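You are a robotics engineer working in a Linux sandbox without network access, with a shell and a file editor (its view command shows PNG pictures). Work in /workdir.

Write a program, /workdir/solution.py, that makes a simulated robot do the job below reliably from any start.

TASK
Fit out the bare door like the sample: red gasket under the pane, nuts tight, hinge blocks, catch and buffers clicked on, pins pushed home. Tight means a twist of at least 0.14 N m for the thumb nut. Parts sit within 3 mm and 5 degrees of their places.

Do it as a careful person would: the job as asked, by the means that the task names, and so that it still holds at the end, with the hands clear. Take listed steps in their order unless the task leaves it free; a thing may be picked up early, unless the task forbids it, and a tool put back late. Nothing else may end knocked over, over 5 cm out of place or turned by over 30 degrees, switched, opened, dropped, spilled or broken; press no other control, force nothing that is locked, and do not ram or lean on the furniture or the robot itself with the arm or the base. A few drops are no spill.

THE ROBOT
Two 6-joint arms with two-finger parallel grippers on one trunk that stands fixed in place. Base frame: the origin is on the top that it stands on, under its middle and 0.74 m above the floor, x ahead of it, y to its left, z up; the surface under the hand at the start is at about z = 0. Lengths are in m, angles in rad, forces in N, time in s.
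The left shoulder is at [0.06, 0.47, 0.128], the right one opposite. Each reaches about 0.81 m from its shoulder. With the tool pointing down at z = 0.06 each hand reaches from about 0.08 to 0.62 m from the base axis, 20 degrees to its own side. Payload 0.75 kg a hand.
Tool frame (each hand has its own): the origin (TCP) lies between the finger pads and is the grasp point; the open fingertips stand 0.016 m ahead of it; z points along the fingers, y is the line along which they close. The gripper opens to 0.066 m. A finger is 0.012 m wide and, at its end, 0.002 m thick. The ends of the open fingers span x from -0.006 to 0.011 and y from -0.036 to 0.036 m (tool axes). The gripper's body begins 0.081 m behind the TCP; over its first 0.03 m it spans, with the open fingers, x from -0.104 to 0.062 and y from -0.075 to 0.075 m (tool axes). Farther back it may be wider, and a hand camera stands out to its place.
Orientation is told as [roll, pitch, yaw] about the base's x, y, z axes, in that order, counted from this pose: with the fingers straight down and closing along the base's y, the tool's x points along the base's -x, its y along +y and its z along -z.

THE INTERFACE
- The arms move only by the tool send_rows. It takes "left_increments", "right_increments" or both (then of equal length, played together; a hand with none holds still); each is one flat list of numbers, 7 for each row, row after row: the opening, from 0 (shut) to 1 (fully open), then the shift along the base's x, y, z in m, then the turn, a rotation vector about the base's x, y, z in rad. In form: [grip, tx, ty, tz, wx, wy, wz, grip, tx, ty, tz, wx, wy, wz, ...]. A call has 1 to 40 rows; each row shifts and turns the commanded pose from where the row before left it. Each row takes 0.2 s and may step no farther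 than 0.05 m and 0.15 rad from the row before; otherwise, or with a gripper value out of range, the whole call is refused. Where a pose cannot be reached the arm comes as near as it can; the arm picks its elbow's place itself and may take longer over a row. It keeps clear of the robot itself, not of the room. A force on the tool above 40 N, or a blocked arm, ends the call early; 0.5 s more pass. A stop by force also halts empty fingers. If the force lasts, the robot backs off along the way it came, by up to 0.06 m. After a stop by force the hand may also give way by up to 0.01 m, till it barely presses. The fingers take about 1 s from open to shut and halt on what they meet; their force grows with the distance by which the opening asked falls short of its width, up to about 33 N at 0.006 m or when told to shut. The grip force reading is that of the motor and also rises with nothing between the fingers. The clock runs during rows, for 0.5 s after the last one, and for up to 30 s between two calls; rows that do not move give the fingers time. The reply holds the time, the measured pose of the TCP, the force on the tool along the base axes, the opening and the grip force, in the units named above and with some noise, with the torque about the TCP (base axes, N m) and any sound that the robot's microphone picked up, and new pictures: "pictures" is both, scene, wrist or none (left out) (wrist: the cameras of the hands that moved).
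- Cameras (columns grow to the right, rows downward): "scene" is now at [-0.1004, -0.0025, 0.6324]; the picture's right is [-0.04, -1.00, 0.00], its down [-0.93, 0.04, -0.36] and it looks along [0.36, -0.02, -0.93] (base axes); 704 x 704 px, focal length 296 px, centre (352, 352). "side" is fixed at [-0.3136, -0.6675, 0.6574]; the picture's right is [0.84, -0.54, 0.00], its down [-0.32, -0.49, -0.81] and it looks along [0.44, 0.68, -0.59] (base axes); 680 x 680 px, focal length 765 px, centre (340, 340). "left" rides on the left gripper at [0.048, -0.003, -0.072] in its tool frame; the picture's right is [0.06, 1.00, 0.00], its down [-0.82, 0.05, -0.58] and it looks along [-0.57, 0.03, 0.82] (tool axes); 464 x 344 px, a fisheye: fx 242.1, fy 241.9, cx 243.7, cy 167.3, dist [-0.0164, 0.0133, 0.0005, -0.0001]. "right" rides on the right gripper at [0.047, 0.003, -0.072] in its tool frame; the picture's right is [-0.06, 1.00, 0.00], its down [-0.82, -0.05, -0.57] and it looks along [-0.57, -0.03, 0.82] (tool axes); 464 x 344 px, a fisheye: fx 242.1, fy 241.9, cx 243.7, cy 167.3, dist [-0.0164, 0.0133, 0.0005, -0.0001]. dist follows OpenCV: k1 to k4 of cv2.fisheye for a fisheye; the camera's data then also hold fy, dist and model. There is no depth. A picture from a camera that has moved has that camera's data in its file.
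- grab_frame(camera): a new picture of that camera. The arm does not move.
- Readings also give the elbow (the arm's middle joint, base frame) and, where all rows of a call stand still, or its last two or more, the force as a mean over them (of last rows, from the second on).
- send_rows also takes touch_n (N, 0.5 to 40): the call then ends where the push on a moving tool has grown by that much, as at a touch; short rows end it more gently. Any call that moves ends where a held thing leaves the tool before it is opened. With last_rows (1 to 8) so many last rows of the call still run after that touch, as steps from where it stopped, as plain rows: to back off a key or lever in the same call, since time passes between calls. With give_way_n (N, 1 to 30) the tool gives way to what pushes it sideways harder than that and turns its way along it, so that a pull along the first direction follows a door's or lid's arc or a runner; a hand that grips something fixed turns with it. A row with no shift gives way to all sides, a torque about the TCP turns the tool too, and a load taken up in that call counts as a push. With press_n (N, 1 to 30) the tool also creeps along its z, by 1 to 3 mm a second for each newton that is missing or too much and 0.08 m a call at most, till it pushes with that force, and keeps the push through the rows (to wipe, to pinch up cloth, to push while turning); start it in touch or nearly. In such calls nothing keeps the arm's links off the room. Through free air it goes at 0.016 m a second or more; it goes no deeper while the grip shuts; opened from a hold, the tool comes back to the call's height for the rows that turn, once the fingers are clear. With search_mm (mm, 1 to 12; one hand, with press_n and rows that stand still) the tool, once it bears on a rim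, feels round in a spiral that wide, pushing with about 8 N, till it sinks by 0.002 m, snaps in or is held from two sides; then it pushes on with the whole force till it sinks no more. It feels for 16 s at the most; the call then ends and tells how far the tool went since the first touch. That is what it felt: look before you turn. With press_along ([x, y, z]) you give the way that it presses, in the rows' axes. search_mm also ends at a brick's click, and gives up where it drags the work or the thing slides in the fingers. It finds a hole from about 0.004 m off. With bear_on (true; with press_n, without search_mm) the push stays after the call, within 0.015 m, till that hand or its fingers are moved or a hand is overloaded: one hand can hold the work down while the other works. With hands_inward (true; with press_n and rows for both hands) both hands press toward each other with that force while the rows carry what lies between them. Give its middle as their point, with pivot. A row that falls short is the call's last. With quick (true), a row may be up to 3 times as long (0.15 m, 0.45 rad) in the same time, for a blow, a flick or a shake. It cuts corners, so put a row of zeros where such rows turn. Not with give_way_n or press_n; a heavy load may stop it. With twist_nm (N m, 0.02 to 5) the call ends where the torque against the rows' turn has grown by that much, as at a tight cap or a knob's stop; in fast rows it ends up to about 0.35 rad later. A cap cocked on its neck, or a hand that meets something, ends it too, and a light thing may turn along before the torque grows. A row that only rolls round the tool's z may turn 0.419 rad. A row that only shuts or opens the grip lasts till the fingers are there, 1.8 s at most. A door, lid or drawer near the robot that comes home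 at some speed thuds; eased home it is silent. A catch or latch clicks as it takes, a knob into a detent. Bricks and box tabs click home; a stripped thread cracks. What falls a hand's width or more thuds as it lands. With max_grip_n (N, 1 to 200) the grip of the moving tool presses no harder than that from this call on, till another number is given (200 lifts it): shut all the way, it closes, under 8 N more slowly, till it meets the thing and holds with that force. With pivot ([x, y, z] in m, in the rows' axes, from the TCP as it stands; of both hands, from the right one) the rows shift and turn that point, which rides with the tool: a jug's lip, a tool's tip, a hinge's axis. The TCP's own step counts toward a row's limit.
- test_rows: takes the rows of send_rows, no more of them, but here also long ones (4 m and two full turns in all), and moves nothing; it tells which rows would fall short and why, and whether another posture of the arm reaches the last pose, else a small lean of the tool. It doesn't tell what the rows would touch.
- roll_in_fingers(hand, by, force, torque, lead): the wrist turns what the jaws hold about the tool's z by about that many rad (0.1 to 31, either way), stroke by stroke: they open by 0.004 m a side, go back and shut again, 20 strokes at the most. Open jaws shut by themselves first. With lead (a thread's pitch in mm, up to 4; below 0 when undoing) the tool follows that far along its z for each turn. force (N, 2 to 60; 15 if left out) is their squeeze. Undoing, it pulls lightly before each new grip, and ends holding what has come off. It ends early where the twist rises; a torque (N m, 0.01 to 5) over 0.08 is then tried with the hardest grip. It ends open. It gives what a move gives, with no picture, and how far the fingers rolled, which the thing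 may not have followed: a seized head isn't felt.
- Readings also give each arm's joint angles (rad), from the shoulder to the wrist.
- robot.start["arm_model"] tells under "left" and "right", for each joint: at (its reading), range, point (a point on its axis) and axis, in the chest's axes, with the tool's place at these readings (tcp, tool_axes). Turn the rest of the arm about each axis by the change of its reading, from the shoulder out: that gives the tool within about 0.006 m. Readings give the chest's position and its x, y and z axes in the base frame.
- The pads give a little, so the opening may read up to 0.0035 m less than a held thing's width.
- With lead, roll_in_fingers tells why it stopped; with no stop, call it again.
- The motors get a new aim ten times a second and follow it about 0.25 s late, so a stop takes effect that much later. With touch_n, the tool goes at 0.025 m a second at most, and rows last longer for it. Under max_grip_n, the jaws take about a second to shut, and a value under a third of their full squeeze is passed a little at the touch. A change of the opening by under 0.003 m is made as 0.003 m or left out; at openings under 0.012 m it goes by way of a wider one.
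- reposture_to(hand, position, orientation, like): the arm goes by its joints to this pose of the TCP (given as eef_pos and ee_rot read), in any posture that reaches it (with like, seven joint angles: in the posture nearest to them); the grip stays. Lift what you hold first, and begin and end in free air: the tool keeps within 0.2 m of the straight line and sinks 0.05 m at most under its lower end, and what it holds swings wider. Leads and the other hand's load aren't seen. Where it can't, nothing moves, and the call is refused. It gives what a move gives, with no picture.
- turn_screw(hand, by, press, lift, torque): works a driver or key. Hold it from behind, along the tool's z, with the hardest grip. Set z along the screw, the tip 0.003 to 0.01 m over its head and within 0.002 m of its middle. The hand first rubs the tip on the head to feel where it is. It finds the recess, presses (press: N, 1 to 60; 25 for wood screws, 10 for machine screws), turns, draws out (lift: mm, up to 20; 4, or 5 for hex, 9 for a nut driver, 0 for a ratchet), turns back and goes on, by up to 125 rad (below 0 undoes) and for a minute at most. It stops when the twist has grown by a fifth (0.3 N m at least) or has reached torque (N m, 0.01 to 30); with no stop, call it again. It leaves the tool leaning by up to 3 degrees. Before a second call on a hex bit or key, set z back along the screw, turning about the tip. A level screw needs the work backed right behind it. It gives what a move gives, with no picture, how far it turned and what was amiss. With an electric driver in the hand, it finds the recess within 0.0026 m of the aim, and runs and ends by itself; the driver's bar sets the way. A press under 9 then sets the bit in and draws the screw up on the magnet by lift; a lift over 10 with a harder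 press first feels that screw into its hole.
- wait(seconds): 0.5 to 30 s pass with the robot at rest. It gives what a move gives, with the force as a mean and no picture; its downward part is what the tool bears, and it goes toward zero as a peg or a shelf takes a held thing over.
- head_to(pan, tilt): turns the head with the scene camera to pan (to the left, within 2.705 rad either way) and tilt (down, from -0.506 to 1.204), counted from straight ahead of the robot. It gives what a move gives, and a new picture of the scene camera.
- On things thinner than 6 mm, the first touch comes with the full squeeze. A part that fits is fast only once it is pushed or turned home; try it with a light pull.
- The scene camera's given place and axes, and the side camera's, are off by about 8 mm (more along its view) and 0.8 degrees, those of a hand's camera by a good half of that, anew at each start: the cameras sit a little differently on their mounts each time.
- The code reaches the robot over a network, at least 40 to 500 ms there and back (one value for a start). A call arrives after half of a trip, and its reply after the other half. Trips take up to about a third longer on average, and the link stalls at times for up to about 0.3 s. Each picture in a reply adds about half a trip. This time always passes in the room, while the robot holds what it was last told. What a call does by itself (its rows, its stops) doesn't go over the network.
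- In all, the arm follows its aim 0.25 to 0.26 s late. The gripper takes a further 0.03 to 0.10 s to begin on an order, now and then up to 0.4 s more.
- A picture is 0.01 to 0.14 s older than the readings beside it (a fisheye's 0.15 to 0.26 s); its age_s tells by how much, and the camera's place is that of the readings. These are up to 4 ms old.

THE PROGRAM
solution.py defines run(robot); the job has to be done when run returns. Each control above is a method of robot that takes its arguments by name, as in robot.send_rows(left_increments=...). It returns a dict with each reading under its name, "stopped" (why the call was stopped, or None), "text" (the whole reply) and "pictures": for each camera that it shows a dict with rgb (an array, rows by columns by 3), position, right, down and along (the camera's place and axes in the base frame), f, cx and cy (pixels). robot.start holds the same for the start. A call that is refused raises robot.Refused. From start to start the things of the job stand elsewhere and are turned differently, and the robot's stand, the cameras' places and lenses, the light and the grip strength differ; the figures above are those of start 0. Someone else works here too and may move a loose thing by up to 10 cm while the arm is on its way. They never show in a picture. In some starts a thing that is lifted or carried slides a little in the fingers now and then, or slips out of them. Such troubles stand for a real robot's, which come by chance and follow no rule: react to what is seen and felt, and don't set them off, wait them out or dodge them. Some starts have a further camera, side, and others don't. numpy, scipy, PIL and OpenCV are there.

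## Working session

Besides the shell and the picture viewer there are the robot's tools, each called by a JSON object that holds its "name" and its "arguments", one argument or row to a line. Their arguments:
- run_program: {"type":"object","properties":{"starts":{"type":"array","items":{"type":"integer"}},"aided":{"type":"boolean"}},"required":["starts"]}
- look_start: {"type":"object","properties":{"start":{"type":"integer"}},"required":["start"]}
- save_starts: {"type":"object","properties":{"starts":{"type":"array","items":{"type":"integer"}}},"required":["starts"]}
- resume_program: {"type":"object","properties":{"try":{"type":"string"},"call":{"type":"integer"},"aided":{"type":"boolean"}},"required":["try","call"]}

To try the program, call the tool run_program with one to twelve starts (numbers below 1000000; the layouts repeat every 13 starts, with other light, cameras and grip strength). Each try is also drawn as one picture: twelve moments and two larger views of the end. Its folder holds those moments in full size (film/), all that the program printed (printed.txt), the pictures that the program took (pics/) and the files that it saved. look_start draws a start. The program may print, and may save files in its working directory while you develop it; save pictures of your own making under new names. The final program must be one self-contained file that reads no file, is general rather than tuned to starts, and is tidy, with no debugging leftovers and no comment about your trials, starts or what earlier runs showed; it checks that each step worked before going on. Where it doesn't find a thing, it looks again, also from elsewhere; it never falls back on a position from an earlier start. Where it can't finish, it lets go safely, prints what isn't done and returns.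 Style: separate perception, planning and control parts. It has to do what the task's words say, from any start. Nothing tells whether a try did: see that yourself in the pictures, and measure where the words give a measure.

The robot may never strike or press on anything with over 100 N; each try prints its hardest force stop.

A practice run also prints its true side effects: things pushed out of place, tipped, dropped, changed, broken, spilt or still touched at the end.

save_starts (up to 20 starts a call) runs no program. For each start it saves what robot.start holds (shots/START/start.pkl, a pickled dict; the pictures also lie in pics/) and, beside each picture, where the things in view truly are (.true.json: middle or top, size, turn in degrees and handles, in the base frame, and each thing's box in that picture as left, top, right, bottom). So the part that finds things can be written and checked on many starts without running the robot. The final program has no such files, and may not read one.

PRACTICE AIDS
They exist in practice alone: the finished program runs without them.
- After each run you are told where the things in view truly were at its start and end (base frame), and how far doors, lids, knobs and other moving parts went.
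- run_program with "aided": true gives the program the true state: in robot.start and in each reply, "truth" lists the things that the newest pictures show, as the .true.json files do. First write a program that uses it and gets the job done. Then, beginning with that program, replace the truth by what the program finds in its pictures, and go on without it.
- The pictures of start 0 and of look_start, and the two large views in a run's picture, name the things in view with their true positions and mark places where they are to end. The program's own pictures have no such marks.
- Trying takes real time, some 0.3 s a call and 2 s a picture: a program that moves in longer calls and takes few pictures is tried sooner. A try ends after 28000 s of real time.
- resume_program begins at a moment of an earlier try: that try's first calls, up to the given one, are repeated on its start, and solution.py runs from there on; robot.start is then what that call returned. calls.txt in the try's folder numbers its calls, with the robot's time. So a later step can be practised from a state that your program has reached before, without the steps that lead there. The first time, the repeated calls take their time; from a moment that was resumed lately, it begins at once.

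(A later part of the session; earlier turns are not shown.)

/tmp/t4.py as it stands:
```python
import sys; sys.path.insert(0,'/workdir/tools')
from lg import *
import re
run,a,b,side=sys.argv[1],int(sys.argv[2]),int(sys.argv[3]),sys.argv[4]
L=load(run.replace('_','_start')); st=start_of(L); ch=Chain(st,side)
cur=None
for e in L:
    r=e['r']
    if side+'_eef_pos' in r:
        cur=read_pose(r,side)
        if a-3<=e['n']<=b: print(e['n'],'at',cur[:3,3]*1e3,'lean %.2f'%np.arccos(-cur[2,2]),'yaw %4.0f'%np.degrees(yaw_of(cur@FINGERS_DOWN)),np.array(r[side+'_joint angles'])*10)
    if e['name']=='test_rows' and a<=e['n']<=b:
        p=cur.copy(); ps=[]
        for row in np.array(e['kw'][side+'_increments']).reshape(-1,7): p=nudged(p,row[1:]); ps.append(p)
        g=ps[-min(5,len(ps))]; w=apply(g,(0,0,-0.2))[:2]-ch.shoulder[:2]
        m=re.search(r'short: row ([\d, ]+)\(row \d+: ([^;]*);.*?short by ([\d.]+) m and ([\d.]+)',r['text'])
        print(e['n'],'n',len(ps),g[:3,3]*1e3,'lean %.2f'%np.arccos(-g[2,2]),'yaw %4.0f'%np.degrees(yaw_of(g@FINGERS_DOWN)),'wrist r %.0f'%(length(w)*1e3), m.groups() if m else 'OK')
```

```bash
cd /workdir && for s in 42 45; do grep -n "hinge pin\|TROUBLE" runs/016_start$s/notes.txt | tail -16 | head -7 | cut -c1-140; done; ./py /tmp/t4.py 016_42 1262 1275 left | cut -c1-170 | head -20; grep -n "TAKE\|PLACE\|TROUBLE" runs/017_start53/notes.txt | tail -32 | head -8;  grep -n "TAKE\|PLACE\|TROUBLE" runs/017_start50/notes.txt | tail -32 | head -12
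```

```text
779:[1323 2034s] TAKE left hinge pin [ 190.0   80.8   12.0]
780:[1325 2036s]   locate hinge pin green sur 1 share 1.00 18/18 3/3 2/2 3/3 18/18 3/3 8/8 3/3 50/50 1/1 14/14 1/1 50/50 [-0.8  0.4 -0.0  0.
782:[1327 2037s]   locate hinge pin green sur 2 share 0.99 19/19 3/3 3/3 19/19 4/4 6/6 4/4 49/49 0/1 14/14 0/1 49/49 [ 0.2  0.7  0.0 -0.0  0
785:[1336 2046s] PLACE left hinge pin at (80, 52) mm on the door
790:[1340 2051s] TROUBLE no hand can hold the door down
792:[1342 2053s] PLACE left hinge pin at (80, 52) mm on the door
797:[1345 2056s] TROUBLE no hand can hold the door down
739:[1135 1812s] TAKE left hinge pin [ 189.0   65.3   11.8]
740:[1137 1814s]   locate hinge pin green sur 0 share 1.00 18/18 3/3 2/2 3/3 18/18 3/3 8/8 3/3 50/50 1/1 14/14 1/1 50/50 [ 1.3 -0.2  0.0 -0.
742:[1139 1815s]   locate hinge pin green sur 5 share 0.91 16/19 0/3 0/3 17/19 4/4 6/6 4/4 49/49 0/1 12/14 0/1 49/49 [-0.2  0.4  0.0  0.0 -0
745:[1147 1824s] PLACE left hinge pin at (80, 52) mm on the door
750:[1150 1828s] TROUBLE no hand can hold the door down
752:[1152 1830s] PLACE left hinge pin at (80, 52) mm on the door
757:[1155 1834s] TROUBLE no hand can hold the door down
1259 at [ 304.9  625.1  202.0] lean 0.05 yaw   29 [-5.5 -2.5  0.0 19.3 -0.3 14.2 -0.3]
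1260 at [ 304.9  625.1  202.0] lean 0.05 yaw   29 [-5.5 -2.5  0.0 19.3 -0.3 14.2 -0.3]
1261 at [ 304.9  625.1  202.0] lean 0.05 yaw   29 [-5.5 -2.5  0.0 19.3 -0.3 14.2 -0.3]
1262 at [ 304.9  625.1  202.0] lean 0.05 yaw   29 [-5.5 -2.5  0.0 19.3 -0.3 14.2 -0.3]
109:[145 251s] TAKE left hinge block [ 190.5   62.8   12.0]
115:[154 263s] PLACE left hinge block at (-98, 52) mm on the door
127:[165 284s] TAKE right hinge block [235.5 -94.0   0.0]
133:[174 298s] PLACE right hinge block at (98, 52) mm on the door
146:[185 315s] TAKE right hinge pin [ 262.3 -209.7   14.0]
152:[193 330s] PLACE right hinge pin at (8, 0) mm on the door
161:[203 350s] TAKE left hinge pin [ 190.8   66.6   12.0]
167:[212 362s] PLACE left hinge pin at (-80, 52) mm on the door
128:[165 322s] TAKE left hinge block [ 171.7   28.3   12.0]
134:[174 339s] PLACE left hinge block at (-98, 52) mm on the door
146:[185 364s] TAKE right hinge block [ 188.1 -136.3    0.0]
152:[194 379s] PLACE right hinge block at (98, 52) mm on the door
165:[205 400s] TAKE right hinge pin [ 271.4 -196.4   14.0]
171:[214 423s] PLACE right hinge pin at (8, 0) mm on the door
180:[224 445s] TAKE left hinge pin [ 169.5   34.5   12.0]
186:[236 464s] PLACE left hinge pin at (-80, 52) mm on the door
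243:[281 548s] TAKE right hinge pin [ 271.4 -196.4   14.0]
249:[290 567s] PLACE right hinge pin at (80, 52) mm on the door
412:[434 781s] TROUBLE it does not go in
414:[436 784s] PLACE right hinge pin at (80, 52) mm on the doorTraceback (most recent call last):
  File "/tmp/t4.py", line 14, in <module>
    for row in np.array(e['kw'][side+'_increments']).reshape(-1,7): p=nudged(p,row[1:]); ps.append(p)
                        ~~~~~~~^^^^^^^^^^^^^^^^^^^^
KeyError: 'left_increments'
```

```bash
cd /workdir && sed -i "s/    if e\['name'\]=='test_rows' and a<=e\['n'\]<=b:/    if e['name']=='test_rows' and a<=e['n']<=b and side+'_increments' in e['kw']:/" /tmp/t4.py && grep -n "TAKE right hinge pin\|PLACE right hinge pin" runs/016_start42/notes.txt runs/016_start45/notes.txt runs/017_start53/notes.txt runs/017_start46/notes.txt | cut -c1-120 | head -22; ./py /tmp/t4.py 017_42 272 277 right | cut -c1-190;  ./py /tmp/t4.py 017_45 296 304 right | cut -c1-190 | head -20
```

```text
runs/016_start42/notes.txt:666:[1176 1789s] TAKE right hinge pin [ 371.8 -182.0   14.0]
runs/016_start42/notes.txt:672:[1186 1814s] PLACE right hinge pin at (8, 0) mm on the door
runs/016_start42/notes.txt:714:[1240 1921s] TAKE right hinge pin [ 371.8 -182.0   14.0]
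runs/016_start42/notes.txt:720:[1251 1940s] PLACE right hinge pin at (8, 0) mm on the door
runs/016_start45/notes.txt:628:[981 1558s] TAKE right hinge pin [ 359.7 -179.4   14.0]
runs/016_start45/notes.txt:634:[992 1584s] PLACE right hinge pin at (8, 0) mm on the door
runs/016_start45/notes.txt:675:[1051 1703s] TAKE right hinge pin [ 359.7 -179.4   14.0]
runs/016_start45/notes.txt:681:[1062 1719s] PLACE right hinge pin at (8, 0) mm on the door
runs/016_start45/notes.txt:690:[1072 1735s] TAKE right hinge pin [ 189.6   66.8   12.0]
runs/016_start45/notes.txt:696:[1087 1750s] PLACE right hinge pin at (80, 52) mm on the door
runs/016_start45/notes.txt:703:[1092 1756s] PLACE right hinge pin at (80, 52) mm on the door
runs/017_start53/notes.txt:146:[185 315s] TAKE right hinge pin [ 262.3 -209.7   14.0]
runs/017_start53/notes.txt:152:[193 330s] PLACE right hinge pin at (8, 0) mm on the door
runs/017_start53/notes.txt:249:[282 468s] TAKE right hinge pin [ 262.3 -209.7   14.0]
runs/017_start53/notes.txt:255:[291 493s] PLACE right hinge pin at (8, 0) mm on the door
runs/017_start53/notes.txt:258:[293 494s] PLACE right hinge pin at (8, 0) mm on the door
runs/017_start53/notes.txt:263:[303 504s] TAKE right hinge pin [ 238.5 -216.9   14.0]
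runs/017_start53/notes.txt:269:[314 513s] PLACE right hinge pin at (8, 0) mm on the door
runs/017_start53/notes.txt:272:[316 515s] PLACE right hinge pin at (8, 0) mm on the door
runs/017_start53/notes.txt:275:[318 516s] PLACE right hinge pin at (8, 0) mm on the door
runs/017_start53/notes.txt:279:[327 525s] TAKE right hinge pin [ 240.0 -217.7   14.0]
runs/017_start53/notes.txt:285:[338 534s] PLACE right hinge pin at (8, 0) mm on the door
270 at [ 396.5 -197.1   55.4] lean 0.55 yaw   85 [  4.8   2.3   0.0  19.8   7.0   7.4 -14.9]
271 at [ 395.3 -194.5   41.8] lean 0.55 yaw   85 [  4.9   2.6   0.0  20.0   7.3   7.0 -15.2]
272 at [ 393.2 -193.5   42.4] lean 0.56 yaw   85 [  4.9   2.6   0.0  20.0   7.5   7.0 -15.4]
273 at [ 392.7 -194.2   35.1] lean 0.55 yaw   85 [  4.9   2.7   0.0  20.1   7.6   6.8 -15.5]
274 at [ 391.3 -193.9   34.3] lean 0.55 yaw   85 [  4.9   2.7   0.0  20.1   7.6   6.9 -15.5]
275 at [ 390.2 -222.6   84.9] lean 0.56 yaw   85 [  4.2   1.3   0.0  20.1   6.7   8.3 -14.8]
276 n 1 [ 388.2 -242.6  117.5] lean 0.56 yaw   85 wrist r 341 OK
277 n 15 [ 178.0   71.2   30.2] lean 0.56 yaw   72 wrist r 449 OK
294 at [ 186.1   44.9  112.5] lean 0.11 yaw   69 [ 13.3   5.6   0.0  11.4   0.1  13.3   1.1]
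296 at [ 188.1   46.6   58.2] lean 0.12 yaw   68 [ 13.3   6.1   0.0  12.4   0.0  11.8   1.3]
297 at [ 187.7   48.7   38.4] lean 0.12 yaw   69 [ 13.3   6.3   0.0  12.7   0.1  11.2   1.3]
298 at [ 187.5   47.9   33.6] lean 0.12 yaw   68 [ 13.3   6.4   0.0  12.7   0.1  11.1   1.3]
299 at [ 187.2   47.0   32.0] lean 0.11 yaw   68 [ 13.3   6.5   0.0  12.7   0.1  11.2   1.3]
300 at [ 184.8   44.5   87.8] lean 0.11 yaw   68 [ 13.3   5.8   0.0  12.0   0.1  12.6   1.3]
301 n 8 [218.2 -20.6  40.8] lean 0.05 yaw   69 wrist r 468 OK
302 n 8 [218.2 -20.6  40.8] lean 0.05 yaw   69 wrist r 468 OK
303 at [ 227.7    8.5   88.2] lean 0.05 yaw   69 [ 12.3   5.4   0.0  12.5   0.2  13.0   0.2]
304 at [ 226.3    6.8   43.3] lean 0.05 yaw   69 [ 12.3   5.8   0.0  13.4   0.2  11.7   0.1]
```

```bash
cd /workdir && sed -n '714,732p' runs/016_start42/notes.txt | cut -c1-150; sed -n '690,722p' runs/016_start45/notes.txt | grep -v "held\|door ok" | cut -c1-150; sed -n '249,262p' runs/017_start53/notes.txt | cut -c1-150;  ./py /tmp/t4.py 017_53 284 293 right | cut -c1-190 | tail -12; grep -h "grasp turn" runs/01[67]_start*/notes.txt -B3 | grep -A3 "TAKE right hinge pin" | grep "grasp turn" | awk '{print $5,$7}' | sort | uniq -c
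```

```text
[1240 1921s] TAKE right hinge pin [ 371.8 -182.0   14.0]
[1244 1928s]   locate hinge pin wood sur 1 share 0.98 17/17 4/4 1/3 16/18 5/5 9/9 1/1 51/51 5/5 10/10 1/1 51/51 [ -0.0  -0.2  -0.0   0.0   0.0 -76.9]
[1246 1928s]   grasp turn 0 lean -0.6 crowd 0.00 1
[1247 1934s]   locate hinge pin wood sur 3 share 0.86 17/20 0/3 0/3 20/21 1/4 0/4 0/4 44/44 4/4 4/6 4/4 43/43 [-0.3  4.0 -0.0  0.0  0.0 -6.8]
[1250 1938s]   gripped w 4.7 miss [ 0.2 -0.0  1.6 -2.0 -0.0 -3.1] F [ 1.8 -0.3  0.9]
[1251 1940s]   held | sur 0 share 0.84 [ 0.6  0.2  0.0 -0.3 -8.4 -1.1] | sur 3 share 0.82 [   6.2    0.2   -1.0    0.0 -129.4  -13.0] w 4.9
[1251 1940s] PLACE right hinge pin at (8, 0) mm on the door
[1254 1946s]   door ok sur 1 share 0.87 2/11 64/79 94/94 [ 0.2  0.0 -0.5 -0.1 -1.7  2.6]
[1254 1946s]   held | sur 1 share 0.83 [-0.1 -0.1  0.1  0.9 -2.3  4.6] | sur 5 share 0.87 [  0.7  -0.2   7.7   2.2 149.7   4.0] w 4.9
[1255 1948s]   door ok sur 2 share 0.86 0/10 55/67 82/82 [-0.1  0.1 -0.5 -0.3  0.6  0.1]
[1255 1948s]   held | sur 0 share 0.94 [ 0.1 -0.0 -0.0  0.2  1.4  0.8] | sur 0 share 0.95 [ 0.7 -0.1  1.2  0.7 15.1  1.3] w 4.9
[1256 1949s]   lower [-0.9 -0.1 19.8] F [ 0.8  0.4  1.2]
[1257 1950s]   lower [-0.3 -1.0 13.1] F [ 0.1  0.9  1.7]
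[1258 1951s]   lower [ 0.5 -0.7  5.6] F [-0.3  1.1  3.1]
[1259 1953s]   lower [-1.0  1.0  0.2] F [ 0.5  0.3  3.2]
[1260 1953s]   lower [-0.9  1.0 -0.3] F [ 0.6  0.0  5.0]
[1264 1963s] TAKE left hinge pin [ 183.5   85.4   12.0]
[1266 1968s]   locate hinge pin green sur 1 share 1.00 18/18 3/3 2/2 2/2 19/19 3/3 8/8 3/3 50/50 1/1 14/14 1/1 50/50 [ 0.2 -1.9  0.0  0.0  0.0  0.3]
[1267 1968s]   grasp turn 0 lean 0.0 crowd 0.12 1
[1072 1735s] TAKE right hinge pin [ 189.6   66.8   12.0]
[1076 1738s]   locate hinge pin green sur 4 share 1.00 18/18 3/3 2/2 3/3 18/18 3/3 8/8 3/3 50/50 1/1 14/14 1/1 50/50 [  5.0  -4.0  -0.0   0.0  -0.0 -7
[1077 1738s]   grasp turn 0 lean 0.0 crowd 0.18 1
[1078 1740s]   locate hinge pin green sur 3 share 0.95 19/19 3/3 1/3 16/19 4/4 7/7 3/3 50/50 0/1 13/14 0/1 50/50 [-0.1  0.2  0.0 -0.0 -0.0  0.2]
[1085 1748s]   gripped w 4.8 miss [ 4.3 -0.7  1.6 12.9 19.3 -2.8] F [-3.0  0.8 10.4]
[1087 1750s] PLACE right hinge pin at (80, 52) mm on the door
[1090 1754s] TROUBLE no hand can hold the door down
[1092 1756s] PLACE right hinge pin at (80, 52) mm on the door
[1095 1759s] TROUBLE no hand can hold the door down
[1100 1765s]     dip 7.0: 0.67 [ 0.3 -0.7 -2.3] F [-1.7 -2.5  6.3]
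[1103 1773s] TAKE left hinge pin [ 190.8   64.9   11.9]
[1105 1778s]   locate hinge pin green sur 1 share 1.00 18/18 3/3 2/2 2/2 19/19 3/3 8/8 3/3 50/50 1/1 14/14 1/1 50/50 [ 0.7 -1.2  0.0 -0.0  0.0 -8.2]
[1106 1778s]   grasp turn 0 lean 0.0 crowd 0.15 1
[1107 1780s]   locate hinge pin green sur 3 share 0.96 19/19 3/3 1/3 17/19 4/4 6/6 4/4 49/49 0/1 13/14 0/1 49/49 [-0.3  0.3  0.0 -0.0  0.0 -2.8]
[1113 1786s]   gripped w 4.8 miss [ 3.4  1.0 -1.7  9.9 -6.5 -0.8] F [-4.0  9.0 16.1]
[1115 1788s] PLACE left hinge pin at (80, 52) mm on the door
[1118 1792s] TROUBLE no hand can hold the door down
[282 468s] TAKE right hinge pin [ 262.3 -209.7   14.0]
[284 476s]   locate hinge pin wood sur 0 share 0.95 1/1 2/3 0/3 14/18 1/1 8/8 5/5 19/19 14/14 2/2 50/50 50/50 [  0.2   0.8   0.0   0.0   0.0 -21.6]
[285 476s]   grasp turn 0 lean 0.3 crowd 0.04 1
[287 487s]   locate hinge pin wood sur 0 share 0.89 17/18 0/2 0/4 2/8 0/2 10/10 2/2 50/52 0/1 13/13 1/1 51/51 [ 0.9 -0.1 -0.0  0.0  0.0  3.9]
[290 491s]   gripped w 10.5 miss [ 0.4  1.7  1.8  3.0 -6.1  8.4] F [-0.7 -0.7  0.6]
[291 493s]   held | sur 1 share 0.99 [ -0.2   0.1  -0.4   0.0 -11.6   4.5] | sur 1 share 0.98 [   0.4    0.2   -0.9   -0.3 -135.2   -4.7] w 10.5
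[291 493s] PLACE right hinge pin at (8, 0) mm on the door
[291 493s] TROUBLE the right hand cannot get there
[293 494s]   held | sur 0 share 0.99 [ 0.0  0.0  0.0 -0.1 -0.8 -2.7] | sur 2 share 0.98 [  0.4   0.1  -0.4  -0.1 -83.8  -7.7] w 10.5
[293 494s] PLACE right hinge pin at (8, 0) mm on the door
[293 494s] TROUBLE the right hand cannot get there
[295 496s]   held | sur 0 share 0.99 [-0.0 -0.0 -0.1  0.2 -1.0  0.5] | sur 2 share 0.96 [   0.6    0.0   -0.7    0.1 -130.9   -7.3] w 10.5
[300 500s]     dip 3.0: 1.30 [ 0.0 -0.9  0.9] F [ 0.4 -0.6  1.8]
[301 501s]     dip 3.0: 0.67 [-0.6 -0.3 -1.1] F [-0.2 -1.3  4.6]
281 at [ 305.8 -631.6  204.9] lean 0.07 yaw  -24 [-5.3 -2.2  0.0 18.9 -0.7 14.6 -1.1]
282 at [ 305.8 -631.6  204.8] lean 0.07 yaw  -24 [-5.3 -2.2  0.0 18.9 -0.7 14.6 -1.1]
284 at [ 281.6 -203.7  107.3] lean 0.07 yaw -173 [  9.2   0.4   0.0  19.5  -0.8  11.6 -23.1]
285 n 24 [ 240.4 -206.1   28.2] lean 0.29 yaw -107 wrist r 262 OK
286 at [ 239.6 -219.3   86.9] lean 0.26 yaw  -68 [ 9.4 -2.0  0.0 23.1  0.1  7.7 21.4]
287 at [ 239.0 -205.8   54.6] lean 0.30 yaw -107 [ 9.7 -1.1  0.0 23.6  0.2  6.0 28.3]
288 at [ 240.5 -207.8   31.7] lean 0.29 yaw -106 [ 9.5 -0.5  0.0 23.8  0.6  5.2 27.6]
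289 at [ 240.9 -207.9   26.9] lean 0.28 yaw -107 [ 9.5 -0.3  0.0 23.8  0.6  5.1 27.8]
290 at [ 241.0 -208.0   26.9] lean 0.28 yaw -107 [ 9.5 -0.3  0.0 23.8  0.5  5.1 27.8]
291 at [ 238.5 -222.0   87.4] lean 0.30 yaw -107 [ 9.4 -2.3  0.0 23.5  0.2  7.2 28.1]
292 n 1 [ 237.6 -224.9   96.7] lean 0.30 yaw -107 wrist r 243 OK
293 at [ 236.4 -225.3   95.7] lean 0.30 yaw -107 [ 9.3 -2.6  0.0 23.4  0.3  7.6 28.0]
      2 0 -0.3
      4 0 -0.6
     44 0 0.0
     10 0 0.3
```

```bash
cd /workdir && ls && wc -l src/*.py && cat src/10_base.py
```

```text
exp
old
pics
py
runs
shots
solution.py
src
start0
tools
view
   213 src/10_base.py
   282 src/20_view.py
   124 src/30_calib.py
   146 src/35_parts.py
   228 src/40_plan.py
   287 src/50_control.py
   167 src/60_skills.py
   527 src/65_fitter.py
   127 src/70_job.py
  2101 total
"""Fit out the bare housing door like the sample.

Perception  finds the door and the parts in pictures, and learns from the door's rim and from the
            fingers where each hand and its camera truly are.
Planning    chooses the hand, its turn and a free spot to pass a part over.
Control     moves the soft arms to true poses, and picks, places, screws and pushes.

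Poses are 4 x 4 matrices. The door's frame has x along the door, y toward its hinges and z up from the bench.
"""
from copy import copy
from dataclasses import dataclass, replace

import cv2
import numpy as np
from scipy.spatial.transform import Rotation

cv2.setNumThreads(1)

SIDES = ("left", "right")
UP = np.array([0.0, 0.0, 1.0])


class Trouble(Exception):
    """A step did not work out."""


# ======================================================================================================
# Geometry
# ======================================================================================================

def turn_matrix(vector):
    return cv2.Rodrigues(np.asarray(vector, float))[0]


def turn_vector(matrix):
    return Rotation.from_matrix(matrix).as_rotvec()


def frame(place=(0, 0, 0), turn=(0, 0, 0)):
    """A pose from a place and either a rotation vector or a rotation matrix."""
    pose = np.eye(4)
    pose[:3, :3] = turn if np.ndim(turn) == 2 else turn_matrix(turn)
    pose[:3, 3] = place
    return pose


def flat(x, y, z=0.0, yaw=0.0):
    return frame((x, y, z), (0, 0, yaw))


def inverse(pose):
    return frame(-pose[:3, :3].T @ pose[:3, 3], pose[:3, :3].T)


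def apply(pose, points):
    return np.asarray(points) @ pose[:3, :3].T + pose[:3, 3]


def raised(pose, height):
    return frame((0, 0, height)) @ pose


def nudged(pose, twist):
    """The pose shifted and turned about its own origin, along the outer axes."""
    return frame(pose[:3, 3] + twist[:3], turn_matrix(twist[3:]) @ pose[:3, :3])


def gap(start, goal):
    """The twist that nudges start to goal."""
    return np.r_[goal[:3, 3] - start[:3, 3], turn_vector(goal[:3, :3] @ start[:3, :3].T)]


def yaw_of(pose):
    return np.arctan2(pose[1, 0], pose[0, 0])


def wrap(angle, period=2 * np.pi):
    return (angle + period / 2) % period - period / 2


def length(vector):
    return np.linalg.norm(vector, axis=-1)


def unit(vectors):
    return vectors / (length(vectors)[..., None] + 1e-12)


def slopes(function, at, step=1e-6):
    """A function's value and its Jacobian."""
    value = function(at)
    return value, np.stack([(function(at + step * e) - value) / step for e in np.eye(len(at))], 1)


FINGERS_DOWN = frame(turn=np.diag([-1.0, 1.0, -1.0]))


def hand_pose(x, y, z, yaw):
    """Fingers straight down; the camera looks along the heading yaw."""
    return flat(x, y, z, yaw) @ FINGERS_DOWN


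class Chain:
    """The joints of one arm, as its motors read them."""

    MOVING = [0, 1, 3, 4, 5, 6]

    def __init__(self, start, side):
        model, chest = start["arm_model"][side], np.array(start["chest position"])
        self.zero = np.array(model["at"])[self.MOVING]
        self.limits = np.array(model["range"])[self.MOVING].T + [[0.03], [-0.03]]
        self.points = np.array(model["point"])[self.MOVING] + chest
        self.axes = unit(np.array(model["axis"])[self.MOVING])
        axes = Rotation.from_matrix(np.array(model["tool_axes"]).T).as_matrix()
        self.tool = frame(np.array(model["tcp"]) + chest, axes)
        self.shoulder = self.points[1]

    def walk(self, joints):
        """The tool's pose and its Jacobian."""
        turn, shift, points, axes = np.eye(3), np.zeros(3), [], []
        for point, axis, angle in zip(self.points, self.axes, joints - self.zero):
            points.append(turn @ point + shift)
            axes.append(turn @ axis)
            turn = turn @ turn_matrix(axis * angle)
            shift = points[-1] - turn @ point
        pose = frame(shift, turn) @ self.tool
        return pose, np.vstack([np.cross(axes, pose[:3, 3] - np.array(points)).T, np.array(axes).T])

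    def pose(self, joints):
        return self.walk(joints)[0]

    def solve(self, goal, joints):
        """The joints, near the given ones, that bring the tool to the goal or close to it."""
        joints = np.array(joints, float)
        for _ in range(40):
            pose, jacobian = self.walk(joints)
            error = gap(pose, goal)
            if np.abs(error).max() < 1e-6:
                break
            step = np.linalg.solve(jacobian.T @ jacobian + 1e-6 * np.eye(6), jacobian.T @ error)
            joints += step / max(1.0, np.abs(step).max() / 0.4)
            joints[2] = max(joints[2], 0.3)
        return joints


# ======================================================================================================
# What the things look like
# ======================================================================================================

DOOR_HALF = np.array([0.125, 0.07])
WINDOW_HALF = np.array([0.05, 0.02])
FLOOR_Z, RIM_Z, STUD_Z = 0.002, 0.0145, 0.032
TIP = 0.016                 # the fingertips stand this far ahead of the TCP
FULL_OPENING = 0.066

# Straight edges of a finger's outline in the tool frame, y from its inner face: tip, back and ridge.
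FINGER_EDGES = 1e-3 * np.array([[[6.0, -0.3, 19.6], [-3.0, 0.13, 13.3]],
                                [[-3.0, 0.33, 11.4], [-21.6, 5.52, -38.9]],
                                [[8.7, 2.97, 13.2], [15.9, 18.9, -23.2]]])


@dataclass(frozen=True)
class Kind:
    """A kind of part. Its frame lies in the middle of its foot, with x along its length."""
    name: str
    paint: str
    size: tuple
    tips: float             # how far above its foot the fingertips stand when they hold it
    rest: float = 0.0       # the height of its foot on its wooden rack, if it has one
    round: bool = False
    layers: tuple = ((1, 0), (1, 1))    # the scale and the relative height of the sections that show

    @property
    def bodies(self):
        """The corners of the convex bodies that make up its outline."""
        half, height = np.array(self.size[:2]) / 2, self.size[2]
        angles = np.linspace(0, 2 * np.pi, 32, endpoint=False)
        circle = np.c_[np.cos(angles), np.sin(angles)]
        if self is PIN:
            return [np.vstack([np.c_[np.full(32, x), circle * radius + [0, half[1]]] for x in ends])
                    for radius, ends in ((half[1], (-PIN_HEAD / 2, PIN_HEAD / 2)), (0.0028, (PIN_HEAD / 2, PIN_TIP)))]
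        ring = (circle if self.round else np.array([[1, 1], [-1, 1], [-1, -1], [1, -1]])) * half
        return [np.vstack([np.c_[ring * scale, np.full(len(ring), share * height)] for scale, share in self.layers])]

    def lying_on(self, ground):
        """Its height and tilt on a ground of this paint."""
        if ground == "wood":
            return frame((0, 0, self.rest))
        return frame((0, 0, GROUNDS[ground]), (0, PIN_DROOP * (self is PIN), 0))


GROUNDS = {"mat": 0.0, "steel": FLOOR_Z, "green": 0.012}    # heights of the bench, the door's floor and its pane
PIN_HEAD, PIN_TIP = 0.012, 0.044    # a pin's frame lies under the middle of its head, x toward its tip
PIN_DROOP = 0.08                    # the tilt of a pin that lies on a flat ground

GASKET = Kind("gasket", "red", (0.116, 0.052, 0.004), 0.0, rest=0.016)
PANE = Kind("pane", "green", (0.116, 0.052, 0.006), 0.001, rest=0.016)
BAR = Kind("glazing bar", "blue", (0.104, 0.020, 0.008), 0.002)
NUT = Kind("thumb nut", "brass", (0.020, 0.020, 0.014), 0.004, round=True, layers=((1, 0.95), (1, 1)))
BLOCK = Kind("hinge block", "black", (0.024, 0.018, 0.033), 0.016)
CATCH = Kind("catch", "white", (0.036, 0.014, 0.018), 0.006)
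BUFFER = Kind("buffer", "black", (0.015, 0.015, 0.018), 0.007, round=True, layers=((1, 0), (1, 0.8), (0.8, 1)))
PIN = Kind("hinge pin", "chrome", (0.050, 0.012, 0.012), 0.002, rest=0.014)
KINDS = (GASKET, PANE, BAR, NUT, BLOCK, CATCH, BUFFER, PIN)


@dataclass(eq=False)
class Part:
    """A loose part, and the paint of the ground that it lies on."""
    kind: Kind
    pose: np.ndarray
    ground: str
    propped: bool = False   # it rests on other things, at the height and tilt of its pose
```

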